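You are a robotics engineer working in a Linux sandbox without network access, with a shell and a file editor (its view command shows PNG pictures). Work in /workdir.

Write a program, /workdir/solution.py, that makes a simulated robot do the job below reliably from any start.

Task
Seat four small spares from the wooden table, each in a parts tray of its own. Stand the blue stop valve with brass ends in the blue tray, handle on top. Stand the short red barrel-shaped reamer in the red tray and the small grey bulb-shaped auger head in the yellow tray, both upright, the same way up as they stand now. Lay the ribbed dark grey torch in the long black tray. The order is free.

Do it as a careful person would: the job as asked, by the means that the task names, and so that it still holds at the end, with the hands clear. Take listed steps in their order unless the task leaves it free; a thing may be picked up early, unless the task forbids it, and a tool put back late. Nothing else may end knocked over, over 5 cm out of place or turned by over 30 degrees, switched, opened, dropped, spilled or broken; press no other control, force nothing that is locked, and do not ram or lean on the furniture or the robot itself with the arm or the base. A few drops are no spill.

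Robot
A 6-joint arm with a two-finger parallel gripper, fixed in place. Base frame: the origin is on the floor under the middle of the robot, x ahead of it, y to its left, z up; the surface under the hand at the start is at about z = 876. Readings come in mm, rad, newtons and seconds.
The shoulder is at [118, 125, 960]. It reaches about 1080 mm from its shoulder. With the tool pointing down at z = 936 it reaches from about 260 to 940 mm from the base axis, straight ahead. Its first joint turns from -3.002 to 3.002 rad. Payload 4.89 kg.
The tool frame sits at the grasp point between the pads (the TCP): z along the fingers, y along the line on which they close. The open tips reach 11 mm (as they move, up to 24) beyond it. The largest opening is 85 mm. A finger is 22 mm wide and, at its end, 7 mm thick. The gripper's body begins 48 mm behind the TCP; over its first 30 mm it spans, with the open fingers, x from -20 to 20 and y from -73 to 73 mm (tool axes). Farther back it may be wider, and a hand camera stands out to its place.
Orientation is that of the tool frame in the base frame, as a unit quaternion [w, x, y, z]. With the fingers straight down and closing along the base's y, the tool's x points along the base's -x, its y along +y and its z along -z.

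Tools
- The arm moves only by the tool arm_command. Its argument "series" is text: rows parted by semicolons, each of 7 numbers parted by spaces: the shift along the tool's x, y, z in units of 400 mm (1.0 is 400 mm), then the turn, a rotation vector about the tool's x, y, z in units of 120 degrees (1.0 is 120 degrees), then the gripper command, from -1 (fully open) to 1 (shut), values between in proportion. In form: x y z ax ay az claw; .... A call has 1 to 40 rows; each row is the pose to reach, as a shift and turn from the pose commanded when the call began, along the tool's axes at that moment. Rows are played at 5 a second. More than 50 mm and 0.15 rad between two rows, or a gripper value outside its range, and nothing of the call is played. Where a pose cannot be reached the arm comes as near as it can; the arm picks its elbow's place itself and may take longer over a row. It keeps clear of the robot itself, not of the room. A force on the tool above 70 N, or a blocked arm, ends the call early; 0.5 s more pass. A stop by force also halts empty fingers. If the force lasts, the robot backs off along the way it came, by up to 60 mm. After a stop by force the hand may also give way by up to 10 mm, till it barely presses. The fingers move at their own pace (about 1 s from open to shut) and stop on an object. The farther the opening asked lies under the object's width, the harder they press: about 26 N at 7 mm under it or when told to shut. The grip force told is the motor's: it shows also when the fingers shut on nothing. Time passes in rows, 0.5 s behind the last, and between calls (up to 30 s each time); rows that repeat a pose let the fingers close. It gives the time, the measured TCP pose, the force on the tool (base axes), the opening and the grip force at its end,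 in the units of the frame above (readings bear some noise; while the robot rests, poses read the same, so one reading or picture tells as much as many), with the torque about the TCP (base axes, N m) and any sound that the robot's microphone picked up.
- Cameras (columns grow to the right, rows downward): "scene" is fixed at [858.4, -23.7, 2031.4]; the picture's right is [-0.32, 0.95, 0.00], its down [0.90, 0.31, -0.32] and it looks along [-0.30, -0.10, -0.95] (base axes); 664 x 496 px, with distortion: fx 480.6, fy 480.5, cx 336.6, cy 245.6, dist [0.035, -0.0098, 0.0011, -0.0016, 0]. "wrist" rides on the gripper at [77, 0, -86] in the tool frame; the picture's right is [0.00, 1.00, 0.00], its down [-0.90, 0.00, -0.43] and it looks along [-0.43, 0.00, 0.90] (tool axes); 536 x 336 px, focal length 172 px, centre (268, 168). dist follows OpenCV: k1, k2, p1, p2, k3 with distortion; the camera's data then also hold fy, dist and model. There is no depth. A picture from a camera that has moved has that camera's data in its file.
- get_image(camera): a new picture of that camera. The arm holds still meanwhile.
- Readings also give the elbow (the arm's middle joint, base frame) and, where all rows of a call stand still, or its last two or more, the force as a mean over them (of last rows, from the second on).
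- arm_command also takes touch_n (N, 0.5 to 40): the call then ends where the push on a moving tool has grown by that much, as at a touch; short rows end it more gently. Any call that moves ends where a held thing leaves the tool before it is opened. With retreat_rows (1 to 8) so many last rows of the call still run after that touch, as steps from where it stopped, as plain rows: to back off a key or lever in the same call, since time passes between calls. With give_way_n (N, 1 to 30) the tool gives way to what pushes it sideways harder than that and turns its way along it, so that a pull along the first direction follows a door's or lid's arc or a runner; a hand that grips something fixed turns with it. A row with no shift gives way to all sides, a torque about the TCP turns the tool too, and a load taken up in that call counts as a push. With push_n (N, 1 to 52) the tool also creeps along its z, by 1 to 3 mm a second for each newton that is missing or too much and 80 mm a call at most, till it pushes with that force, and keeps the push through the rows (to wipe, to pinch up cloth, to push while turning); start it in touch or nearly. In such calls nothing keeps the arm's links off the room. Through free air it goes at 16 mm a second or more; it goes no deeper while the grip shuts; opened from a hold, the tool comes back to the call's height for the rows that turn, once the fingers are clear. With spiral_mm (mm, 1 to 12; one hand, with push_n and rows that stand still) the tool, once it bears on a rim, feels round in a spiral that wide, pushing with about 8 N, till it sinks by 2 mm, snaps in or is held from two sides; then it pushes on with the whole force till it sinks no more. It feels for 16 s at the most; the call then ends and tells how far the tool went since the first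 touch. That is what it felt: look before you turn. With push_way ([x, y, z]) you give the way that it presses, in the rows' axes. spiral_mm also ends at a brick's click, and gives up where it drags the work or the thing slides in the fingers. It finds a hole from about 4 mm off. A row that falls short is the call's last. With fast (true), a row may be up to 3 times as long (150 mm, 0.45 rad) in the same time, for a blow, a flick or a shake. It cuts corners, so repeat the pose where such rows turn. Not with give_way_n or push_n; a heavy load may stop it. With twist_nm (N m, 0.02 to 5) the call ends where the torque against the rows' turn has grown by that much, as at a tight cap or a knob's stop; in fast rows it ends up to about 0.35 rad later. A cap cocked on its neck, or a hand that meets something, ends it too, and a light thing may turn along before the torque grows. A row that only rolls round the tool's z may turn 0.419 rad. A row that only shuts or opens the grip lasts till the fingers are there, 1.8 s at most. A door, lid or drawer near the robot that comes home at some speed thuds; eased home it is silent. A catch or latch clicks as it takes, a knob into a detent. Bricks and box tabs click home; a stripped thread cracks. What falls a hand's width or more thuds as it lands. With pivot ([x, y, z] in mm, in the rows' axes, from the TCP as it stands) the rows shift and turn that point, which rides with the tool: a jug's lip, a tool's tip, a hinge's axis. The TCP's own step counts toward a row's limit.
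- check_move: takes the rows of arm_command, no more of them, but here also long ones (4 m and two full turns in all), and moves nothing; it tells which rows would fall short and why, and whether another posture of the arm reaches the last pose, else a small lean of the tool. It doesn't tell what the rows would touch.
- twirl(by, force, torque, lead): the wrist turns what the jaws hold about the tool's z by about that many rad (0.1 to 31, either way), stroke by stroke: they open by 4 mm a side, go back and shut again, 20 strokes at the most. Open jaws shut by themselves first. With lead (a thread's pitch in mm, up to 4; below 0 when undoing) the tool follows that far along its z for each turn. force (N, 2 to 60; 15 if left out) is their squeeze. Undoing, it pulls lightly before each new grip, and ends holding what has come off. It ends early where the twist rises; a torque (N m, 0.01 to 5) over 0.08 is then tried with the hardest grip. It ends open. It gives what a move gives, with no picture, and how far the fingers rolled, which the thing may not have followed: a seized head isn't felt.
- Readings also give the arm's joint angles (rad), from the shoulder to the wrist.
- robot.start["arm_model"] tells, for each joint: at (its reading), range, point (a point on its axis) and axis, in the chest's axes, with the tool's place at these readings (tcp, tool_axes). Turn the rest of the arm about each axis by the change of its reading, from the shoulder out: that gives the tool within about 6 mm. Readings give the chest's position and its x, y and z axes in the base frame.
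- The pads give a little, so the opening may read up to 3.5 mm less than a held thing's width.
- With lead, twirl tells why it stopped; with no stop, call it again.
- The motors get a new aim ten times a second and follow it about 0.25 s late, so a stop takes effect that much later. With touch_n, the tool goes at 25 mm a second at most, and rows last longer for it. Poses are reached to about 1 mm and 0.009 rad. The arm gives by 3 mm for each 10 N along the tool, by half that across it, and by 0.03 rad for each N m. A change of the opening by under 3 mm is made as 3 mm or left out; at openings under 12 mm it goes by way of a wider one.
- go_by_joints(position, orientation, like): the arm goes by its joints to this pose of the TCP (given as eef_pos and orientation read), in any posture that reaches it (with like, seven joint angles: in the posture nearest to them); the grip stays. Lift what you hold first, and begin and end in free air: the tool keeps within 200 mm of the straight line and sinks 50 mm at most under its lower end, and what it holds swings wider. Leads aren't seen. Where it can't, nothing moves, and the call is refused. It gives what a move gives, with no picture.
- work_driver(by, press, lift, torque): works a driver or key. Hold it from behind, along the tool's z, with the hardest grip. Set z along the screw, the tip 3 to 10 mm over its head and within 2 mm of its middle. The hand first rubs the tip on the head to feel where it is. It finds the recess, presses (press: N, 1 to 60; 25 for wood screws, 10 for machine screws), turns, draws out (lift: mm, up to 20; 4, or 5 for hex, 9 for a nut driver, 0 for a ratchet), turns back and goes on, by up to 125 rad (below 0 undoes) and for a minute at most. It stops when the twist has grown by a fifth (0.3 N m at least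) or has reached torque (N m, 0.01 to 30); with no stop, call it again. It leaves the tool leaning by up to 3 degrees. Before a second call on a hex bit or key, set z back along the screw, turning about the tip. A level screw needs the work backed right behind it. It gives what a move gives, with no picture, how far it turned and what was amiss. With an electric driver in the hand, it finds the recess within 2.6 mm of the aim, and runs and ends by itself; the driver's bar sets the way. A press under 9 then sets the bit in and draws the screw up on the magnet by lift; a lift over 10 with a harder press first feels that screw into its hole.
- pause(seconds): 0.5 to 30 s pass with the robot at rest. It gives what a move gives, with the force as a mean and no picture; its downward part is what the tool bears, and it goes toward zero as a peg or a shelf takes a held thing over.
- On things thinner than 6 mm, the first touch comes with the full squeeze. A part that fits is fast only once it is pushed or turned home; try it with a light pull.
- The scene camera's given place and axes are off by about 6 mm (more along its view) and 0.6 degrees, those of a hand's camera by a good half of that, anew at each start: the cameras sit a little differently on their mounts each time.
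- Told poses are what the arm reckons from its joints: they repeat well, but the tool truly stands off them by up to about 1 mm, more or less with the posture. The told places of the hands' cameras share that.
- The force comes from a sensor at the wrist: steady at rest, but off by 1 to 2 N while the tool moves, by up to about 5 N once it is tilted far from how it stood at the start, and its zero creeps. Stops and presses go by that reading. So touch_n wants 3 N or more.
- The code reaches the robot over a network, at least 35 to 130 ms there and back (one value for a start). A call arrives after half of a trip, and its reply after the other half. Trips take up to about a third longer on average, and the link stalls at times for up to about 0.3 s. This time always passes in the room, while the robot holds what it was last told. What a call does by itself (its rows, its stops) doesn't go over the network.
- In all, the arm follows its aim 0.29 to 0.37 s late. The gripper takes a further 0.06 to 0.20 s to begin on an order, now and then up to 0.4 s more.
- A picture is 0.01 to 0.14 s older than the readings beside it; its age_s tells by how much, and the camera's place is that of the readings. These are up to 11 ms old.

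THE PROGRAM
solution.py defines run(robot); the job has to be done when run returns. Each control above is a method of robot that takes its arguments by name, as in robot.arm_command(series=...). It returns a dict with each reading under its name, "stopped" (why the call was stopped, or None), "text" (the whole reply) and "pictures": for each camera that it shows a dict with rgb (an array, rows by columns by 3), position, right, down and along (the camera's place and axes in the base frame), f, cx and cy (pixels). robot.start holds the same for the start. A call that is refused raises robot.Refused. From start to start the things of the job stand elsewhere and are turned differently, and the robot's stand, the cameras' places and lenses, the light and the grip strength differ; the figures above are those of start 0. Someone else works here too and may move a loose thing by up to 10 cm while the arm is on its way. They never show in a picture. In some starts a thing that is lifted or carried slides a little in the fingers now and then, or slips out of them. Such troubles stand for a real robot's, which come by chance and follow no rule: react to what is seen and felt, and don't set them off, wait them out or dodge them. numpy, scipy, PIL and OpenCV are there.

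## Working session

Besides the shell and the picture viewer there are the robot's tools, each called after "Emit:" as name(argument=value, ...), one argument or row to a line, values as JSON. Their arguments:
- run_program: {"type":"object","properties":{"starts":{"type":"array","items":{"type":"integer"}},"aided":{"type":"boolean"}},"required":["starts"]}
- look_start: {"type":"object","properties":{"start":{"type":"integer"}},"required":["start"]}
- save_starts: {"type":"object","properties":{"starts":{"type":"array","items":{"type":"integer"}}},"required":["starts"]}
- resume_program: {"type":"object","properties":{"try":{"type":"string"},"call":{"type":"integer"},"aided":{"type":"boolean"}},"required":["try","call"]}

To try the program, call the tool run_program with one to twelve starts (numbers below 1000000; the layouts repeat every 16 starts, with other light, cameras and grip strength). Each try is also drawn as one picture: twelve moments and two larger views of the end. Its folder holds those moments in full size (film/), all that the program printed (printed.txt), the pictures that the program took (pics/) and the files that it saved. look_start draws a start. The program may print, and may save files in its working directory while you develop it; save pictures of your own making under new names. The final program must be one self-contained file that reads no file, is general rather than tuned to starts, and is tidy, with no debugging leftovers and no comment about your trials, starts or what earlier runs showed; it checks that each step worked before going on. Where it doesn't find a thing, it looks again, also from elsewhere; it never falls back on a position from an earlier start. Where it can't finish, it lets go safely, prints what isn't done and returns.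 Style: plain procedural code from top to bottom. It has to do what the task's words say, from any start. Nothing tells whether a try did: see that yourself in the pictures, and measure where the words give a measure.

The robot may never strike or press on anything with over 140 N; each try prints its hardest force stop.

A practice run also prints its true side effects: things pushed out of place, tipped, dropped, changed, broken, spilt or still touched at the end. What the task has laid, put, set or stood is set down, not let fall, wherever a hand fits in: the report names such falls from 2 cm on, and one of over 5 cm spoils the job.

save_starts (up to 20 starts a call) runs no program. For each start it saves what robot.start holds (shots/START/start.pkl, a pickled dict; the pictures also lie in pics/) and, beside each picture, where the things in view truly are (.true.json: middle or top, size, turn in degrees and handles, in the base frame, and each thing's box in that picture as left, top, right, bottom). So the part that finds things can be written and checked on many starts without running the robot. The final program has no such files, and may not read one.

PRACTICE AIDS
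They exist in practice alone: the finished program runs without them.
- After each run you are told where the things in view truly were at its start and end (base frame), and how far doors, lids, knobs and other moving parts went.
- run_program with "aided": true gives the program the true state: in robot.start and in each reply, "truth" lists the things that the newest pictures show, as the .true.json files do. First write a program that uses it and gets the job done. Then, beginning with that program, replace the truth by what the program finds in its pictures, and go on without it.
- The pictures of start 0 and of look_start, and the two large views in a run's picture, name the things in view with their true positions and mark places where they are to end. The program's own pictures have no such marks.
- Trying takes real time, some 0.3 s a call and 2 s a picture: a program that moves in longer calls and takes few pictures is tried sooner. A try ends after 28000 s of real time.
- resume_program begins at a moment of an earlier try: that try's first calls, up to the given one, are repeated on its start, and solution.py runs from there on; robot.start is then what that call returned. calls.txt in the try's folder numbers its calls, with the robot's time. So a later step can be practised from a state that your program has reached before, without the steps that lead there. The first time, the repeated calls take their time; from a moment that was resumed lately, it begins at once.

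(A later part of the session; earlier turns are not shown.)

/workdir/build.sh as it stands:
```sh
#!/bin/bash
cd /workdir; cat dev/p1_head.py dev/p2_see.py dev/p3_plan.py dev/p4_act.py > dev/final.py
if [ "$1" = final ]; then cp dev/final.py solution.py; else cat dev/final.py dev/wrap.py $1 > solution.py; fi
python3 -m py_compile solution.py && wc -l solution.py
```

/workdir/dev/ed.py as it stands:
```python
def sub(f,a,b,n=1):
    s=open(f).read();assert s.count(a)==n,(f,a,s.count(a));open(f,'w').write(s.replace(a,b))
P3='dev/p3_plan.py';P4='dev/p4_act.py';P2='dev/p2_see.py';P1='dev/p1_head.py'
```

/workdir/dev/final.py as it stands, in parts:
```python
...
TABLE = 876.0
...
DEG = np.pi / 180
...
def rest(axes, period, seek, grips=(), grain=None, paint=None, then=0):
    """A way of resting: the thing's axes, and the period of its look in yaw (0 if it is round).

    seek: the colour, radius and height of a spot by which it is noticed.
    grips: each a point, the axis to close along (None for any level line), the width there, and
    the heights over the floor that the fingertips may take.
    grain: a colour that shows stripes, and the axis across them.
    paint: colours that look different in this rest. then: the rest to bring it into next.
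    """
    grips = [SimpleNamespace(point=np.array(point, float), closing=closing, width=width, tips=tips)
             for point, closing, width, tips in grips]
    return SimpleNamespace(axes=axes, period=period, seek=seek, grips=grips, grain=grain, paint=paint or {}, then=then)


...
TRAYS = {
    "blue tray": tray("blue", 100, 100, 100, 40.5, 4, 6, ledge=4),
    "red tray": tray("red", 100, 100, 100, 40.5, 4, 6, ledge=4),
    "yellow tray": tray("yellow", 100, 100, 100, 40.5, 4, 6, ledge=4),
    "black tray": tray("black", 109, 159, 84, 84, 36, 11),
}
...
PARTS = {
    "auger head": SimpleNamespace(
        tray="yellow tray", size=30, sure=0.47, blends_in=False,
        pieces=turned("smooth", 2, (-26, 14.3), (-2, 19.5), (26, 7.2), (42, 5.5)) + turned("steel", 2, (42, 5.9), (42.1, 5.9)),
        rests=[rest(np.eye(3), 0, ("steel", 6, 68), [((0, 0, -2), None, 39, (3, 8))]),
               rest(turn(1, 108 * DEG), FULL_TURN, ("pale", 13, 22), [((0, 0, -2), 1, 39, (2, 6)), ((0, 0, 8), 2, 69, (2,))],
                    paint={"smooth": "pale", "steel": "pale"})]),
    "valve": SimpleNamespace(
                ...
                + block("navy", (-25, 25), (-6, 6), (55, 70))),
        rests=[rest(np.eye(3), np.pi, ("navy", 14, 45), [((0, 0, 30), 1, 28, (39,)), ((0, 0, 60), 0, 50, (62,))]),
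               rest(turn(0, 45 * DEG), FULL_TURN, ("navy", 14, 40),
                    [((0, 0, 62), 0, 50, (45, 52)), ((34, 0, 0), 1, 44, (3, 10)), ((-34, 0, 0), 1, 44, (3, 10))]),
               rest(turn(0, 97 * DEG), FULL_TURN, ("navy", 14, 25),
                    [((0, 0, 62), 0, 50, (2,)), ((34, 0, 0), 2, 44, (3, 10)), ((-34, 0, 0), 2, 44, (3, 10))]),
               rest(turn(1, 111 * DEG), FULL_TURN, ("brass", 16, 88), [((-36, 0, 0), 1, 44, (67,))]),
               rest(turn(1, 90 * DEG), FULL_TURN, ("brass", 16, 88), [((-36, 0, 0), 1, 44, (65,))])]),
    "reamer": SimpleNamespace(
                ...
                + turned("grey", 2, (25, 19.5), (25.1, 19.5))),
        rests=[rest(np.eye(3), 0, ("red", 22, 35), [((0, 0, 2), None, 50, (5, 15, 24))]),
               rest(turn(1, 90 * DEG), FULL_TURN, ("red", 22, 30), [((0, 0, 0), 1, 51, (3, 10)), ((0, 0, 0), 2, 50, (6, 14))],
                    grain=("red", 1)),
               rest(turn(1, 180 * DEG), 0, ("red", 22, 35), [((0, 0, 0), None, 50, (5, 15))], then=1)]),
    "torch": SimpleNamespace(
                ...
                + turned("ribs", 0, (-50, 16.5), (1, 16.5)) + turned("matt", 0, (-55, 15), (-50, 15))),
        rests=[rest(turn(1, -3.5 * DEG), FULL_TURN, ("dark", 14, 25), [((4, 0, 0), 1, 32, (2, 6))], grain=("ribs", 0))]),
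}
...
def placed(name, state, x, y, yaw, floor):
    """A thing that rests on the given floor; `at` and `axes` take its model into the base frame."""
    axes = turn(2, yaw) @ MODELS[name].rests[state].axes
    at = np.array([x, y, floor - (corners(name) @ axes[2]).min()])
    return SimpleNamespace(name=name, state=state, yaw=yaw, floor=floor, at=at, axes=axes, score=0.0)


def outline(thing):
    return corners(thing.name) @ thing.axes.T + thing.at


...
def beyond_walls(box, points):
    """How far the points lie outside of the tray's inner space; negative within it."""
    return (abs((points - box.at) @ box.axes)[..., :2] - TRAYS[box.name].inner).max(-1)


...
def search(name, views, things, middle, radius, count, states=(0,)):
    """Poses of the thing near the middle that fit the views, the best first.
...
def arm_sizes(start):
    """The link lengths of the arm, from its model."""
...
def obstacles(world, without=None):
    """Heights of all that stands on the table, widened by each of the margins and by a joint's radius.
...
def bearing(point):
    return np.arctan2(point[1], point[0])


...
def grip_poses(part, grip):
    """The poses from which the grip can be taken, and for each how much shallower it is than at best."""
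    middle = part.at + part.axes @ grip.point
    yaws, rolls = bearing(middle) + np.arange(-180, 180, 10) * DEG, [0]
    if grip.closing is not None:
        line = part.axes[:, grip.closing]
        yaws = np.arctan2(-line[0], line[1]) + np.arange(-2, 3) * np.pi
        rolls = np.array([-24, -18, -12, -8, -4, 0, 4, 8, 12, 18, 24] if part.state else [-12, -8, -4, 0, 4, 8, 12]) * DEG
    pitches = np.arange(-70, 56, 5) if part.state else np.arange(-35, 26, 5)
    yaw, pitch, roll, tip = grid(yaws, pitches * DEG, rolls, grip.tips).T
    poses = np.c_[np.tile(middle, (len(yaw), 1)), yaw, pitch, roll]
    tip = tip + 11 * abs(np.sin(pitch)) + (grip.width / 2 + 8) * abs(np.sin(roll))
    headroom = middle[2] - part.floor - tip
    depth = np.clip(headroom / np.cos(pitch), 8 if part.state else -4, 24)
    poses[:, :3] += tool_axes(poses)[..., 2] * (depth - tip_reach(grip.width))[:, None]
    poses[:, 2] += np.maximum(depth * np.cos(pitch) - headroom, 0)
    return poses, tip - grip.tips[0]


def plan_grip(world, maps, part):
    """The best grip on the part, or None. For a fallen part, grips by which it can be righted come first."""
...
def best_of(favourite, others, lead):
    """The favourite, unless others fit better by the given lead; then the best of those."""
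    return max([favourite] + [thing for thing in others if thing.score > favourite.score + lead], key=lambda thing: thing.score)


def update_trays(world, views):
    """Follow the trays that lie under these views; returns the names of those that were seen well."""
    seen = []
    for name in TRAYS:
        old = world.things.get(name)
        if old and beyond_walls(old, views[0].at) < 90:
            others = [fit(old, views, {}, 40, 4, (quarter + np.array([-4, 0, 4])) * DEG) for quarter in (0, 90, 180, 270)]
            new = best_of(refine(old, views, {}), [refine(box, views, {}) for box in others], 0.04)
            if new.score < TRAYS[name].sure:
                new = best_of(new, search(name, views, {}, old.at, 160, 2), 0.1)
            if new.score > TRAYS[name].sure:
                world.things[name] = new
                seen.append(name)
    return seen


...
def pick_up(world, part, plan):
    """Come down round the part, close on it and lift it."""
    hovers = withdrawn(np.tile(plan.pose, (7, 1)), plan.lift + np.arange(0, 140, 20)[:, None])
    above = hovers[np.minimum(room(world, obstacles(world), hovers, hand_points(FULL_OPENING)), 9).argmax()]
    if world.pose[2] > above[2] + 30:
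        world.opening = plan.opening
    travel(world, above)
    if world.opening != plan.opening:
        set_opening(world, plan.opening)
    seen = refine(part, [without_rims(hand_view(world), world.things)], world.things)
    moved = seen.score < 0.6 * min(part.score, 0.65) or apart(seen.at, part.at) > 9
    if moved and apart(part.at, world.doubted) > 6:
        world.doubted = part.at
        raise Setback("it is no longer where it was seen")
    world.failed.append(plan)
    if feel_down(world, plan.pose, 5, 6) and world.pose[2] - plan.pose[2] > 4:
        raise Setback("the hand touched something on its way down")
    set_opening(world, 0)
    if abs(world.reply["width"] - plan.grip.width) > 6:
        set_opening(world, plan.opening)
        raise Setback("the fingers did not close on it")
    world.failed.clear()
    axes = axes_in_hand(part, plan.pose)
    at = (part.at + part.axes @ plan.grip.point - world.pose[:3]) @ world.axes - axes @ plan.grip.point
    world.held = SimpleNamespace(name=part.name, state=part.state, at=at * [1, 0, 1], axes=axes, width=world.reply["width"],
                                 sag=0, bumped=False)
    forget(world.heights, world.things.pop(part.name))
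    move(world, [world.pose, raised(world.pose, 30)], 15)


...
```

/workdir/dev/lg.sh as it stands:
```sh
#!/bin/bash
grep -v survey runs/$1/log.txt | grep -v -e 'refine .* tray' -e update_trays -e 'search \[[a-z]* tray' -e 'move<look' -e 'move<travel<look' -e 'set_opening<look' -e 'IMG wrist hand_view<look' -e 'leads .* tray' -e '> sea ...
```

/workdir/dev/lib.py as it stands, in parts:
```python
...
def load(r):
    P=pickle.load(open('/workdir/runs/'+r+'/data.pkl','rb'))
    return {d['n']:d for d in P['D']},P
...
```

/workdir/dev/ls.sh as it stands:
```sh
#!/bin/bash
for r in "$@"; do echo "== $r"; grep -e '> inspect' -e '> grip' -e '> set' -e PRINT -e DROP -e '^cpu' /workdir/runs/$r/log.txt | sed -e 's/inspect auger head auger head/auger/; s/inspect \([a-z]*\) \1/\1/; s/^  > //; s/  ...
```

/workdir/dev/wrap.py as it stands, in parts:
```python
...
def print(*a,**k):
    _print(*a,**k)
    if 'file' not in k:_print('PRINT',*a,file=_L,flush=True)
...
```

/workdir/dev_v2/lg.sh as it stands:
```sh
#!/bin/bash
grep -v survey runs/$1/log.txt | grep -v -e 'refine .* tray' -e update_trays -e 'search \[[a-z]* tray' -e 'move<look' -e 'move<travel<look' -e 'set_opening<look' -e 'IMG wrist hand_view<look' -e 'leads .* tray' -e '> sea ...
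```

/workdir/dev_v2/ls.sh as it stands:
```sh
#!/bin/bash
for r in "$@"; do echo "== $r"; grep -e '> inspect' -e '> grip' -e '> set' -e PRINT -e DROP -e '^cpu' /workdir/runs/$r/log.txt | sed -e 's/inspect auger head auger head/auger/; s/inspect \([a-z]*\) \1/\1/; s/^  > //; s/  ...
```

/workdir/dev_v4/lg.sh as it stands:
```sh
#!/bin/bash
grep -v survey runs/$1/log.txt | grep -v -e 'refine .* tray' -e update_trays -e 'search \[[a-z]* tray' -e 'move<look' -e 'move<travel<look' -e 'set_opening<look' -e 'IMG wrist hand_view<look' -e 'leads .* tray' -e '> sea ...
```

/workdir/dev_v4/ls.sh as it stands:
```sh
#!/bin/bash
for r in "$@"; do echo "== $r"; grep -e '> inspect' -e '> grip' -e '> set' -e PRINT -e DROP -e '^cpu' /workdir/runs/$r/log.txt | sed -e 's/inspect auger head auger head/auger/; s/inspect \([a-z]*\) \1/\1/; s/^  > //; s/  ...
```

```bash
cd /workdir && dev/lg.sh 017_start44 | tail -60; ls runs/017_start44 runs/017_start48
```

```text
  > inspect torch torch s0 0.76 at [ 710.6 -586.6  895.5] yaw 230 err [-2.4  1.4] z895 t4
  > grip pose [ 708.1 -589.7  901.7] [-129.7    0.     0. ] space 24.0 lift 55 open 52.0 rights True
164 arm move<travel<pick_up<pick_up t475.7 [707.8, -589.2, 956.9] w 52.4 g 0.1 F [0.3, -0.8, 0.4] 
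165 IMG wrist pick_up auger head:[684.0, -365.0, 914.0] y73 t0 torch:[713.0, -588.0, 895.0] y-130 t4
  > refine torch s0 0.60 at [ 708.6 -588.6  895.5] yaw 230 err [-4.4 -0.6] z895 t4
166 arm feel_down<pick_up t479.4 [708.1, -589.5, 902.0] w 52.4 g 0.1 F [0.8, -0.8, 0.9] 
167 arm set_opening<pick_up t481.2 [708.1, -589.5, 902.2] w 31.2 g 23.7 F [0.3, -0.5, 1.4]  
168 arm move<pick_up t482.9 [707.9, -589.3, 931.4] w 31.2 g 23.5 F [0.0, -0.6, -1.2] 
169 arm move<travel<deliver<seat t487.0 [484.7, -477.1, 1070.0] w 38.4 g 0.0 F [0.7, -0.5, 0.6] 
DROP torch 11 21 [ 543.1 -495.3 1070. ]
170 arm move<travel<deliver<seat t488.7 [485.0, -477.3, 1070.0] w 0.0 g 19.6 F [0.7, -0.8, 0.4]  
171 arm set_opening<check_hold<move<travel t489.9 [485.0, -477.3, 1070.0] w 0.0 g 19.4 F [0.9, -0.8, 0.5]  
PRINT torch: it slipped out of the fingers
  > trays [black tray s0 0.53 at [ 426.6 -449.8  876. ] yaw 0 err [-2.4  0.2]]
  > inspect torch None
  > trays []
  > inspect torch None
  > trays [yellow tray s0 0.69 at [ 664.5 -370.1  876. ] yaw 0 err [-5.5 -0.1]]
  > inspect torch None
  > trays [black tray s0 0.72 at [ 425.8 -448.9  876. ] yaw 0 err [-3.2  1.1]]
  > inspect torch None
  > trays [black tray s0 0.52 at [ 425.8 -448.9  876. ] yaw 0 err [-3.2  1.1]]
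  > inspect torch None
  > trays []
  > inspect torch None
198 IMG scene scene_view<places_to_try<locate<seat valve:[445.0, -86.0, 912.0] y142 t0 reamer:[428.0, 102.0, 905.0] y-154 t0 auger head:[684.0, -365.0, 914.0] y73 t0 torc
  > leads [torch s0 0.17 at [ 833.  -744.4  895.5] yaw 55 err [ 253.  -207.4] z931 t90]
  > trays []
  > inspect torch None
  > trays [black tray s0 0.54 at [ 427.4 -448.9  876. ] yaw 0 err [-1.6  1.1]]
  > inspect torch None
  > trays [blue tray s0 0.63 at [ 420.2 -121.9  876. ] yaw 1 err [-1.8  1.1]]
  > inspect torch None
  > trays [yellow tray s0 0.78 at [ 668.7 -370.1  876. ] yaw 0 err [-1.3 -0.1]]
  > inspect torch None
  > trays [black tray s0 0.48 at [ 428.3 -448.1  876. ] yaw 0 err [-0.7  1.9]]
  > inspect torch None
  > trays []
  > inspect torch None
  > trays []
  > inspect torch None
  > trays [blue tray s0 0.72 at [ 417.7 -124.4  876. ] yaw 2 err [-4.3 -1.4]]
  > inspect torch None
  > trays []
  > inspect torch None
  > trays []
  > inspect torch None
  > trays []
  > inspect torch None
  > trays [red tray s0 0.71 at [415.  108.5 876. ] yaw 0 err [-5.  -1.5]]
  > inspect torch None
  > trays [red tray s0 0.67 at [415.8 109.4 876. ] yaw 0 err [-4.2 -0.6]]
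  > inspect torch None
  > trays []
  > inspect torch None
  > trays []
  > inspect torch None
PRINT torch: it or its tray was not found
PRINT Not done: torch
cpu 285.401954316 mem 283
runs/017_start44:
calls.txt
data.pkl
film.png
log.txt
printed.txt
solution.py

runs/017_start48:
calls.txt
data.pkl
film.png
log.txt
printed.txt
solution.py
```

```bash
cd /workdir && dev/lg.sh 017_start48 200 | sed -n 30,130p
```

```text
PRINT auger head: the hand touched something on its way down
  > trays [blue tray s0 0.80 at [ 418.3 -129.3  876. ] yaw 0 err [-1.7  0.7] | yellow tray s0 0.55 at [ 672.5 -369.4  876. ] yaw 271 err [1.5 2.6] | black tray s0 0.56 at [ 421.  -451.1  876. ] yaw 2 
  > inspect auger head s1 0.63 at [ 558.7 -236.4  894.6] yaw 185 err [7.7 2.6] z892 t108
  > grip pose [ 551.3 -238.5  897. ] [-84.7 -15.    0. ] space -2.4 lift 52 open 85.0 rights False
58 arm move<travel<pick_up<pick_up t140.2 [551.3, -238.3, 948.9] w 85.2 g 0.0 F [-1.0, -0.2, -0.6] 
59 IMG wrist pick_up auger head:[551.0, -239.0, 892.0] y12 t108
  > refine auger head s1 0.55 at [ 558.2 -234.9  894.6] yaw 187 err [7.2 4.1] z892 t108
60 arm feel_down<pick_up t143.7 [551.4, -238.2, 897.0] w 85.2 g 0.0 F [-0.9, -0.3, -0.2] 
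61 arm set_opening<pick_up t145.5 [551.3, -238.5, 897.7] w 70.5 g 42.0 F [-1.2, -0.3, 2.8]  
62 arm move<pick_up t147.3 [551.4, -238.4, 927.0] w 70.5 g 42.5 F [-0.1, -0.3, -0.4] 
63 arm move<travel<deliver<seat t157.8 [643.8, -150.0, 932.2] w 70.5 g 42.1 F [0.2, 0.1, -1.1] 
  > set pose [ 643.7 -149.7  897.7] [-193.1  -15.     0. ] space 24.0 lift 60 state 1 False
64 arm feel_down<set_down t161.9 [643.5, -149.8, 897.8] w 70.5 g 42.0 F [0.5, -0.2, 0.3] stopped in row 17: touch
65 arm set_opening<let_go<set_down<set_down t163.5 [643.5, -149.8, 897.8] w 84.8 g 0.0 F [0.8, 0.0, -0.4]  
66 arm move<set_down t165.9 [643.1, -149.4, 958.0] w 84.8 g 0.0 F [0.4, -0.1, -0.6] 
  > trays []
  > inspect auger head s1 0.60 at [ 642.3 -154.8  894.6] yaw 76 err [-2.7 -5.8] z892 t107
  > grip pose [ 643.5 -150.1  902. ] [-103.7   45.     0. ] space 16.8 lift 52 open 59.0 rights True
71 arm move<travel<pick_up<pick_up t180.1 [643.4, -150.4, 954.1] w 58.8 g 0.1 F [2.8, 0.1, 1.0] 
72 IMG wrist pick_up auger head:[645.0, -149.0, 892.0] y-104 t107
  > refine auger head s1 0.59 at [ 643.8 -155.8  894.6] yaw 76 err [-1.2 -6.8] z892 t107
73 arm feel_down<pick_up t183.6 [643.9, -150.1, 902.4] w 58.8 g 0.1 F [1.9, 0.5, 1.1] 
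74 arm set_opening<pick_up t185.4 [643.8, -150.1, 902.6] w 39.2 g 42.4 F [2.3, 0.5, 1.0]  
75 arm move<pick_up t187.2 [643.8, -149.7, 932.1] w 39.2 g 42.8 F [2.4, 0.0, -0.2] 
76 arm move<travel<deliver<seat t195.5 [649.1, -7.9, 937.9] w 39.2 g 42.7 F [-1.4, -1.1, 0.6] 
  > set pose [649.6  -7.9 904.3] [-60. -63.   0.] space 16.5 lift 88 state 0 False
77 arm feel_down<set_down t199.3 [649.7, -8.1, 905.4] w 39.2 g 42.8 F [-1.4, -1.2, 1.7] stopped in row 16: touch
78 arm set_opening<let_go<set_down<set_down t201.1 [649.7, -8.1, 905.4] w 59.5 g 0.1 F [-1.2, -1.6, 1.6]  
79 arm move<set_down t203.9 [649.3, -8.0, 993.1] w 59.5 g 0.1 F [-0.7, -1.3, 1.2] 
  > trays []
  > inspect auger head s0 0.72 at [646.5   2.  902. ] yaw 0 err [1.5 2. ] z910 t0
  > grip pose [646.5   2.  901.9] [-59.8   0.    0. ] space 24.0 lift 79 open 59.0 rights True
85 arm move<travel<pick_up<pick_up t215.9 [646.2, 3.0, 981.6] w 59.2 g 0.0 F [0.1, -0.1, 0.2] 
86 IMG wrist pick_up reamer:[894.0, 3.0, 901.0] y-25 t0 auger head:[645.0, 0.0, 910.0] y120 t0
  > refine auger head s0 0.50 at [646.5   2.5 902. ] yaw 0 err [1.5 2.5] z910 t0
87 arm feel_down<pick_up t220.4 [647.0, 1.9, 901.7] w 59.2 g 0.0 F [-0.7, -0.1, 0.2] 
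88 arm set_opening<pick_up t222.2 [646.9, 2.0, 901.9] w 38.8 g 43.1 F [-0.5, -0.4, 0.4]  
89 arm move<pick_up t224.0 [646.9, 2.1, 931.9] w 38.8 g 42.7 F [0.4, 0.1, -1.1] 
90 arm move<travel<deliver<seat t230.0 [681.7, -379.7, 1027.7] w 38.8 g 42.4 F [0.4, 0.1, -1.4] 
91 IMG wrist deliver<seat<seat auger head:[682.0, -380.0, 1036.0] y137 t0 torch:[713.0, -588.0, 895.0] y-130 t4
  > trays [yellow tray s0 0.68 at [ 672.5 -372.6  876. ] yaw 362 err [0.5 2.4]]
  > set pose [ 682.8 -379.4  905.9] [-42.6  -0.    0. ] space 18.0 lift 88 state 0 True
92 arm move<set_down t233.1 [682.8, -379.5, 935.7] w 38.8 g 43.1 F [0.2, -0.2, -0.8] 
93 arm feel_down<set_down t236.9 [683.4, -379.1, 906.0] w 38.8 g 42.6 F [-0.5, -0.4, -0.2] stopped in row 15: touch
94 arm set_opening<let_go<set_down<set_down t238.5 [683.4, -379.1, 906.0] w 59.2 g 0.0 F [-0.3, -0.3, -0.2]  
95 arm move<set_down t241.3 [683.1, -379.0, 994.1] w 59.2 g 0.0 F [0.2, 0.0, -0.4] 
  > trays [yellow tray s0 0.72 at [ 671.6 -373.4  876. ] yaw 362 err [-0.4  1.6]]
  > inspect auger head s0 0.67 at [ 685.1 -377.7  906. ] yaw 0 err [1.1 2.3] z914 t0
  > trays []
  > inspect valve valve s0 0.57 at [916.1 -99.5 898. ] yaw 91 err [1.1 0.5] z908 t0
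  > grip pose [916.1 -98.4 939.9] [-88.7   5.    0. ] space 24.0 lift 67 open 48.0 rights True
105 arm move<travel<pick_up<pick_up t266.8 [915.5, -98.2, 1006.9] w 48.5 g 0.0 F [0.7, -0.3, -0.6] 
106 IMG wrist pick_up valve:[915.0, -100.0, 908.0] y-90 t0 reamer:[894.0, 3.0, 901.0] y-25 t0
  > refine valve s0 0.57 at [916.1 -98.5 898. ] yaw 90 err [1.1 1.5] z908 t0
107 arm feel_down<pick_up t270.9 [916.5, -98.6, 940.2] w 48.5 g 0.2 F [0.2, 0.1, -0.5] 
108 arm set_opening<pick_up t272.7 [916.4, -98.6, 939.8] w 29.2 g 43.7 F [0.5, 0.2, -0.6]  
109 arm move<pick_up t274.5 [916.6, -98.6, 969.8] w 29.2 g 43.6 F [0.2, 0.1, -2.4] 
110 arm move<travel<deliver<seat t279.5 [522.4, -102.8, 1068.6] w 36.8 g 0.0 F [0.5, -0.4, -1.0]  heard: thud
DROP valve 15 25 [ 578.7  -89.4 1070. ]
111 arm move<travel<deliver<seat t281.3 [522.6, -102.8, 1068.6] w 0.0 g 35.2 F [0.9, -0.3, -0.7]  
112 arm set_opening<check_hold<move<travel t282.4 [522.6, -102.8, 1068.6] w 0.0 g 35.3 F [0.5, -0.3, -0.7]  
PRINT valve: it slipped out of the fingers
  > trays [blue tray s0 0.52 at [ 469.1 -129.3  876. ] yaw 25 err [ 28.1 -60.3]]
  > inspect valve valve s0 0.71 at [616.5 -84.1 898. ] yaw 98 err [2.5 0.9] z908 t0
  > grip pose [616.5 -84.1 959.2] [-171.7    0.     0. ] space 18.0 lift 45 open 70.0 rights True
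119 arm move<travel<pick_up<pick_up t316.2 [616.5, -84.7, 1004.1] w 70.5 g 0.1 F [-0.2, -0.3, 0.1] 
120 IMG wrist pick_up valve:[614.0, -85.0, 908.0] y-82 t0
  > refine valve s0 0.59 at [612.5 -86.1 898. ] yaw 98 err [-1.5 -1.1] z908 t0
121 arm feel_down<pick_up t319.3 [616.4, -84.0, 959.2] w 70.5 g 0.0 F [0.6, -0.2, -0.3] 
122 arm set_opening<pick_up t321.8 [616.4, -84.1, 959.5] w 49.5 g 42.8 F [0.4, -0.1, -0.2]  
123 arm move<pick_up t323.6 [616.0, -84.1, 988.9] w 49.5 g 42.8 F [0.8, -0.3, -3.0] 
124 arm move<travel<deliver<seat t326.8 [529.7, -111.2, 1109.7] w 56.5 g 0.1 F [0.4, -0.1, -1.0]  heard: thud
DROP valve 7 15 [ 581.7  -94.6 1110. ]
125 arm move<travel<deliver<seat t328.8 [529.7, -111.2, 1109.8] w 0.0 g 35.2 F [0.4, 0.0, -1.0]  
126 arm set_opening<check_hold<move<travel t330.0 [529.7, -111.2, 1109.8] w 0.0 g 35.0 F [0.7, -0.1, -1.2]  
PRINT valve: it slipped out of the fingers
  > trays [blue tray s0 0.66 at [441.6 -72.6 876. ] yaw 23 err [ 0.6 -3.6]]
  > inspect valve valve s3 0.64 at [614.1 -97.6 925.9] yaw 266 err [0.1 9.4] z922 t111
  > grip pose [ 614.7 -123.6  974. ] [-94. -65. -24.] space 3.6 lift 47 open 64.0 rights True
133 arm move<travel<pick_up<pick_up t366.2 [635.8, -124.4, 1020.7] w 85.2 g 0.1 F [-0.7, -1.4, 0.3] 
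134 arm set_opening<pick_up t367.8 [635.8, -124.4, 1020.8] w 64.5 g 0.2 F [-1.0, -1.4, 0.2]  
135 IMG wrist pick_up valve:[614.0, -107.0, 922.0] y87 t111
  > refine valve s3 0.53 at [616.1 -94.6 925.9] yaw 267 err [ 2.1 12.4] z922 t111
136 arm feel_down<pick_up t371.4 [614.0, -124.1, 973.9] w 64.5 g 0.1 F [-0.6, -1.9, 0.6] 
137 arm set_opening<pick_up t373.1 [614.2, -123.6, 974.2] w 22.0 g 13.5 F [-0.2, -1.1, 0.7] stopped in row 2: the held thing left the tool; the commande 
138 arm set_opening<pick_up t374.9 [614.3, -123.5, 974.3] w 64.5 g 0.0 F [-0.4, -1.4, 0.6]  
PRINT valve: the fingers did not close on it
  > trays [blue tray s0 0.57 at [442.5 -70.1 876. ] yaw 24 err [ 2.5 -1.1]]
  > trays []
  > refine valve s3 0.35 at [604.7 -97.8 925.9] yaw 220 err [1.7 7.2] z923 t110
  > refine valve s4 0.33 at [ 591.7 -104.8  921. ] yaw 40 err [-11.3   0.2] z923 t110
  > refine valve s4 0.30 at [ 591.7 -104.8  921. ] yaw 232 err [-11.3   0.2] z923 t110
  > inspect valve valve s3 0.55 at [600.7 -96.8 925.9] yaw 232 err [-2.3  8.2] z923 t110
  > grip pose [ 592.7 -106.9  965.2] [51.7  0.   0. ] space -2.1 lift 47 open 64.0 rights False
149 arm move<travel<pick_up<pick_up t409.6 [592.3, -107.2, 1012.3] w 64.5 g 0.1 F [0.1, 0.3, -0.6] 
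150 IMG wrist pick_up valve:[603.0, -105.0, 923.0] y40 t110
  > refine valve s3 0.26 at [594.7 -92.8 925.9] yaw 240 err [-8.3 12.2] z923 t110
PRINT valve: it is no longer where it was seen
  > trays []
  > trays [blue tray s0 0.51 at [491.  -44.3 876. ] yaw 22 err [51.  24.7]]
  > refine valve s4 0.00 at [ 592.1 -103.8  921. ] yaw 232 err [-10.9   1.2] z923 t110
```

```bash
cd /workdir && dev/ls.sh 017_start41 017_start40 017_start46 | head -150
```

```text
== 017_start41
auger s0 0.67 at [688 -25 902 ] yaw 0 err [0 1] z910 t0
grip [688 -25 901] [137 0 0 ] space 24 open 59 r True
DROP auger 16 22 [680 -279 1027]
PRINT auger: it slipped out of the fingers
auger s1 0.55 at [567 -212 894] yaw 225 err [8 6] z892 t108
auger s1 0.56 at [565 -211 894] yaw 226 err [6 7] z892 t108
grip [574 -202 906 ] [46 -45 0 ] space 12 open 59 r False
set [639 -111 906] [-116 -45 -0] space 17 state 1 False
auger s1 0.75 at [643 -96 894] yaw 61 err [-2 -7] z892 t108
grip [645 -91 902 ] [-118 45 0 ] space 16 open 59 r True
set [652 -80 904] [-38 -63 0 ] space 16 state 0 False
auger s0 0.75 at [646 -74 902 ] yaw 0 err [2 1 ] z910 t0
grip [646 -74 901] [-36 0 0 ] space 24 open 59 r True
PRINT auger: it slid in the fingers
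PRINT auger: it slipped out of the fingers
auger s0 0.75 at [647 -70 902 ] yaw 0 err [2 0] z910 t0
grip [647 -70 901] [-36 0 0 ] space 24 open 59 r True
PRINT auger: it slid in the fingers
PRINT auger: it slipped out of the fingers
auger s0 0.66 at [670 -333 906 ] yaw 0 err [2 0] z914 t0
grip [670 -333 906] [-76 -5 0 ] space 16 open 59 r True
PRINT auger: it slipped out of the fingers
auger s0 0.70 at [669 -337 906 ] yaw 0 err [1 -0] z914 t0
grip [670 -337 906] [-76 -5 0 ] space 16 open 59 r True
set [670 -372 906] [-78 -5 0 ] space 19 state 0 True
auger s0 0.69 at [672 -372 906 ] yaw 0 err [1 0] z914 t0
valve s0 0.58 at [877 -66 898 ] yaw 78 err [1 -0] z908 t0
grip [877 -66 939 ] [-102 0 0 ] space 18 open 48 r True
DROP valve 14 24 [581 -75 1070]
PRINT valve: it slipped out of the fingers
inspect valve None
valve s1 0.57 at [661 53 898 ] yaw 27 err [6 -10] z897 t98
valve s2 0.72 at [660 53 897] yaw 203 err [5 -10] z897 t98
grip [634 118 905] [-66 40 -8 ] space 10 open 70 r True
set [411 -103 970] [-53 -57 0 ] space 12 state 0 False
PRINT valve: it touched something on its way down
set [655 -114 966] [-53 -57 0 ] space 24 state 0 False
valve s0 0.64 at [616 -82 898] yaw 46 err [2 1] z908 t0
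grip [616 -82 939] [-133 0 0 ] space 24 open 48 r True
PRINT valve: the hand touched something on its way down
valve s0 0.67 at [584 -81 898 ] yaw 42 err [0 -0] z908 t0
grip [585 -80 940] [-137 10 0 ] space 18 open 48 r True
PRINT valve: the fingers did not close on it
valve s0 0.62 at [585 -84 898] yaw 44 err [0 -1] z908 t0
grip [588 -80 941] [43 -20 0 ] space 24 open 48 r True
PRINT valve: the fingers did not close on it
valve s0 0.63 at [588 -83 898 ] yaw 45 err [1 1] z908 t0
grip [590 -83 941] [45 -5 4] space 21 open 48 r True
PRINT valve: the fingers did not close on it
valve s0 0.61 at [589 -84 898 ] yaw 46 err [2 0] z908 t0
grip [594 -78 941] [46 -30 0 ] space 24 open 48 r True
PRINT valve: the fingers did not close on it
valve s0 0.60 at [591 -86 898] yaw 48 err [2 1] z908 t0
grip [594 -83 942] [47 -15 4 ] space 24 open 48 r True
PRINT valve: the fingers did not close on it
valve s0 0.60 at [592 -87 898 ] yaw 48 err [1 0] z908 t0
PRINT valve: there is no time left
reamer s0 0.88 at [911 177 901] yaw 0 err [0 0] z901 t0
grip [911 177 902] [111 0 0] space 24 open 70 r True
DROP reamer 25 27 [436 121 1027]
PRINT reamer: it slipped out of the fingers
reamer s0 0.98 at [904 175 901] yaw 0 err [0 1 ] z901 t0
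grip [904 175 902] [151 0 0] space 24 open 70 r True
PRINT reamer: it slipped out of the fingers
reamer s0 0.96 at [904 175 901] yaw 0 err [0 0] z901 t0
grip [904 175 902] [141 0 0] space 24 open 70 r True
set [423 119 906] [130 -0 0 ] space 18 state 0 True
reamer s0 0.76 at [424 120 905] yaw 0 err [-0 1] z905 t0
torch s0 0.76 at [712 -586 895] yaw 230 err [-0 1] z895 t4
grip [710 -589 901] [50 0 0 ] space 24 open 52 r True
DROP torch 9 21 [598 -511 1070 ]
PRINT torch: it slipped out of the fingers
torch s0 0.46 at [565 -635 895] yaw 74 err [1 3] z895 t126
torch s0 0.84 at [565 -636 895] yaw 74 err [1 2] z895 t126
grip [564 -637 909] [73 20 -4 ] space 6 open 52 r True
set [432 -450 945] [68 20 0 ] space 24 state 0 False
torch s0 0.59 at [431 -449 931] yaw 69 err [1 2] z931 t126
PRINT Not done: valve
cpu 278.483050051 mem 284
== 017_start40
auger s0 0.64 at [623 -44 902 ] yaw 0 err [-0 0] z910 t0
grip [623 -44 901] [126 0 0] space 24 open 59 r True
DROP auger 17 18 [670 -348 1027]
PRINT auger: it slipped out of the fingers
auger s1 0.50 at [599 -416 898] yaw 251 err [2 8] z896 t108
PRINT auger: there is no room for the fingers left
valve s0 0.63 at [914 -99 898 ] yaw 90 err [-0 0] z908 t0
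grip [914 -99 939 ] [90 0 0] space 24 open 48 r True
DROP valve 21 25 [432 -127 1070 ]
PRINT valve: it slipped out of the fingers
valve s2 0.68 at [395 -138 901] yaw 270 err [12 0] z901 t98
grip [396 -171 910] [-90 5 -8] space 17 open 64 r False
set [611 -103 906] [-173 5 -0 ] space 24 state 2 False
valve s2 0.80 at [645 -97 897] yaw 187 err [-0 -8] z897 t98
grip [637 -27 901] [-83 40 0 ] space 24 open 70 r True
set [397 -119 970] [-39 -57 0 ] space 12 state 0 False
valve s0 0.56 at [385 -112 902 ] yaw 49 err [-2 -1 ] z912 t0
reamer s0 0.84 at [873 75 901] yaw 0 err [-2 -1] z901 t0
grip [873 75 902] [-135 0 0 ] space 18 open 70 r True
DROP reamer 14 27 [618 97 980 ]
PRINT reamer: it slipped out of the fingers
reamer s0 0.95 at [628 105 901] yaw 0 err [-2 -0] z901 t0
grip [628 105 902] [-130 0 0 ] space 18 open 70 r True
set [402 116 906] [-138 -0 0 ] space 18 state 0 True
reamer s0 0.77 at [401 115 905] yaw 0 err [-1 -1] z905 t0
torch s0 0.67 at [710 -587 895] yaw 230 err [-2 0] z895 t4
grip [708 -590 901] [-129 0 0 ] space 24 open 52 r True
DROP torch 15 21 [441 -460 1070 ]
PRINT torch: it slipped out of the fingers
torch s0 0.65 at [644 -525 895] yaw 232 err [-2 0] z895 t18
torch s0 0.66 at [644 -524 895] yaw 233 err [-2 1] z895 t18
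grip [640 -530 904 ] [-126 -20 0 ] space 18 open 52 r True
PRINT torch: it slipped out of the fingers
torch s0 0.65 at [435 -440 931] yaw 237 err [-3 -0] z931 t18
grip [433 -444 937] [-122 0 0 ] space 24 open 52 r True
set [425 -454 938] [-126 -0 -0 ] space 24 state 0 True
torch s0 0.58 at [426 -449 931] yaw 233 err [-2 -1 ] z931 t18
PRINT Not done: auger
cpu 181.50350588 mem 291
== 017_start46
auger s0 0.60 at [672 -43 902 ] yaw 0 err [-0 0] z910 t0
grip [672 -43 901] [136 0 0 ] space 24 open 59 r True
DROP auger 7 18 [670 -170 967]
PRINT auger: it slipped out of the fingers
auger s0 0.74 at [676 -150 902 ] yaw 0 err [-0 1] z910 t0
grip [676 -150 901] [137 0 0 ] space 18 open 59 r True
set [668 -346 906 ] [117 -0 0 ] space 18 state 0 True
auger s0 0.67 at [668 -347 906 ] yaw 0 err [-1 0] z914 t0
valve s0 0.62 at [902 -58 898 ] yaw 60 err [-1 1] z908 t0
grip [902 -58 939 ] [60 0 0] space 24 open 48 r True
DROP valve 22 24 [419 -126 1067]
PRINT valve: it slipped out of the fingers
valve s1 0.61 at [387 -104 902 ] yaw 239 err [6 -1 ] z907 t69
grip [404 -77 909] [-121 -20 -4 ] space 9 open 64 r False
PRINT valve: it slipped out of the fingers
valve s4 0.43 at [404 -63 925 ] yaw 183 err [8 16] z926 t111
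grip [404 -63 967] [3 0 0] space -2 open 64 r False
PRINT valve: it is no longer where it was seen
valve s4 0.42 at [402 -56 925 ] yaw 4 err [6 23] z926 t111
grip [402 -56 967] [4 0 0] space -3 open 64 r False
PRINT valve: the fingers did not close on it
valve s4 0.39 at [404 -55 925 ] yaw 15 err [8 21] z925 t111
grip [411 -59 980] [15 -25 24] space 2 open 64 r False
PRINT valve: the fingers did not close on it
valve s2 0.66 at [408 -99 901] yaw 289 err [9 5] z901 t98
grip [420 -132 906] [-71 -5 0] space 18 open 64 r False
set [611 92 901] [-167 -5 -0 ] space 18 state 2 False
valve s2 0.73 at [641 102 897] yaw 194 err [2 -7] z897 t98
grip [625 170 901] [-76 40 0 ] space 24 open 70 r True
```

```bash
cd /workdir && rm -rf dev_v5 && mkdir dev_v5 && cp dev/p?_*.py dev_v5/ && cat > /tmp/e1.py <<'EOF'
exec(open('dev/ed.py').read())
sub(P1,'''    grips: each a point, the axis to close along (None for any level line), the width there, and
    the heights over the floor that the fingertips may take.
''','''    grips: each a point, the axis to close along (None for any level line), the width there, the
    heights over the floor that the fingertips may take, and by how many degrees that line may tip.
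''')
sub(P1,'''width=width, tips=tips)
             for point, closing, width, tips in grips]''','''width=width, tips=tips, roll=roll)
             for point, closing, width, tips, roll in grips]''')
sub(P1,'[((0, 0, -2), None, 39, (3, 8))]','[((0, 0, -2), None, 39, (3, 8), 0)]')
sub(P1,'''("pale", 13, 22), [((0, 0, -2), 1, 39, (2, 6)), ((0, 0, 8), 2, 69, (2,))],
                    paint''','''("pale", 13, 22),
                    [((0, 0, -2), 1, 39, (2, 6), 24), ((0, 0, 8), 2, 69, (2,), 8)], paint''')
sub(P1,'[((0, 0, 30), 1, 28, (39,)), ((0, 0, 60), 0, 50, (62,))]','[((0, 0, 30), 1, 28, (39,), 12), ((0, 0, 60), 0, 50, (62,), 0)]')
sub(P1,'[((0, 0, 62), 0, 50, (45, 52)), ((34, 0, 0), 1, 44, (3, 10)), ((-34, 0, 0), 1, 44, (3, 10))]','[((0, 0, 62), 0, 50, (45, 52), 0), ((34, 0, 0), 1, 44, (3, 10), 24), ((-34, 0, 0), 1, 44, (3, 10), 24)]')
sub(P1,'[((0, 0, 62), 0, 50, (2,)), ((34, 0, 0), 2, 44, (3, 10)), ((-34, 0, 0), 2, 44, (3, 10))]','[((0, 0, 62), 0, 50, (2,), 0), ((34, 0, 0), 2, 44, (3, 10), 24), ((-34, 0, 0), 2, 44, (3, 10), 24)]')
sub(P1,'[((-36, 0, 0), 1, 44, (67,))]','[((-32, 0, 0), 1, 44, (60,), 8)]')
sub(P1,'[((-36, 0, 0), 1, 44, (65,))]','[((-32, 0, 0), 1, 44, (60,), 8)]')
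sub(P1,'[((0, 0, 2), None, 50, (5, 15, 24))]','[((0, 0, 2), None, 50, (5, 15, 24), 0)]')
sub(P1,'''("red", 22, 30), [((0, 0, 0), 1, 51, (3, 10)), ((0, 0, 0), 2, 50, (6, 14))],
                    grain''','''("red", 22, 30),
                    [((0, 0, 0), 1, 51, (3, 10), 24), ((0, 0, 0), 2, 50, (6, 14), 12)], grain''')
sub(P1,'[((0, 0, 0), None, 50, (5, 15))]','[((0, 0, 0), None, 50, (5, 15), 0)]')
sub(P1,'[((4, 0, 0), 1, 32, (2, 6))]','[((4, 0, 0), 1, 32, (2, 6), 18)]')
sub(P3,'''    yaws, rolls = bearing(middle) + np.arange(-180, 180, 10) * DEG, [0]
''','''    yaws = bearing(middle) + np.arange(-180, 180, 10) * DEG
''')
sub(P3,'''        rolls = np.array([-24, -18, -12, -8, -4, 0, 4, 8, 12, 18, 24] if part.state else [-12, -8, -4, 0, 4, 8, 12]) * DEG
''','''    rolls = [roll * DEG for roll in (-24, -18, -12, -8, -4, 0, 4, 8, 12, 18, 24) if abs(roll) <= grip.roll]
''')
sub(P4,'''    if abs(world.reply["width"] - plan.grip.width) > 6:''','''    if not -6 < world.reply["width"] - plan.grip.width < (6 if len(world.failed) == 1 else 13):''')
sub(P4,'''                new = best_of(new, search(name, views, {}, old.at, 160, 2), 0.1)
''','''                needed = TRAYS[name].sure + (0.1 if beyond_walls(old, views[0].at) > 0 else 0)
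                new = best_of(new, [box for box in search(name, views, {}, old.at, 160, 2) if box.score > needed], 0.1)
''')
EOF
python3 /tmp/e1.py && ./build.sh && cat > dev/t39.py <<'EOF'
exec(open('/workdir/dev/lib.py').read())
D,P=load('017_start40')
d=[d for d in D.values() if 'pick_up' in d['who']][0]
rng=np.random.default_rng(0)
def mkworld():
    return NS(arm=arm_sizes(P['start']),heights=P['clutter'].copy(),things={a:NS(**b) for a,b in d['things'].items() if a in TRAYS},pose=d['pose'].copy(),failed=[],held=None,opening=85,reply={'width':85},axes=d['axes'])
def sample_pose(w,name,state):
    box=w.things[PARTS[name].tray];fl=TABLE+TRAYS[box.name].floor
    off=rng.normal(0,60,2);yaw=rng.uniform(0,2*np.pi)
    p=placed(name,state,*(box.at[:2]+off),yaw,fl)
    loc=((outline(p)-box.at)@box.axes)[:,:2];inn=TRAYS[box.name].inner
    sh=np.maximum(-inn-loc.min(0),0)-np.maximum(loc.max(0)-inn,0)
    return placed(name,state,*(p.at+box.axes@np.r_[sh,0])[:2],yaw,fl),int((sh!=0).sum())
if __name__=='__main__':
  for name in PARTS:
    for state in range(len(PARTS[name].rests)):
        res={0:[],1:[],2:[]}
        for i in range(40):
            w=mkworld();p,k=sample_pose(w,name,state);w.things[name]=p
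            pl=plan_grip(w,obstacles(w,name),p)
            res[k].append(0 if pl is None else 1 if pl.space<2 else 2)
        print(name,state,{k:np.bincount(v,minlength=3).tolist() for k,v in res.items() if v},flush=True)
EOF
time python3 dev/t39.py
```

```text
1416 solution.py
auger head 0 {0: [0, 2, 21], 1: [1, 5, 8], 2: [3, 0, 0]}
auger head 1 {0: [1, 2, 21], 1: [4, 7, 3], 2: [2, 0, 0]}
valve 0 {0: [0, 0, 9], 1: [0, 1, 24], 2: [0, 0, 6]}
valve 1 {0: [0, 0, 11], 1: [0, 1, 19], 2: [0, 2, 7]}
valve 2 {0: [0, 0, 8], 1: [0, 0, 26], 2: [1, 0, 5]}
valve 3 {0: [0, 2, 11], 1: [3, 4, 16], 2: [1, 1, 2]}
valve 4 {0: [1, 0, 13], 1: [5, 2, 14], 2: [2, 2, 1]}
reamer 0 {0: [0, 0, 27], 1: [1, 3, 9]}
reamer 1 {0: [0, 0, 23], 1: [0, 5, 8], 2: [3, 1, 0]}
reamer 2 {0: [2, 0, 21], 1: [1, 5, 7], 2: [2, 2, 0]}
torch 0 {0: [0, 0, 19], 1: [0, 0, 20], 2: [0, 0, 1]}
real	1m21.961s
user	1m15.013s
sys	0m7.119s
```

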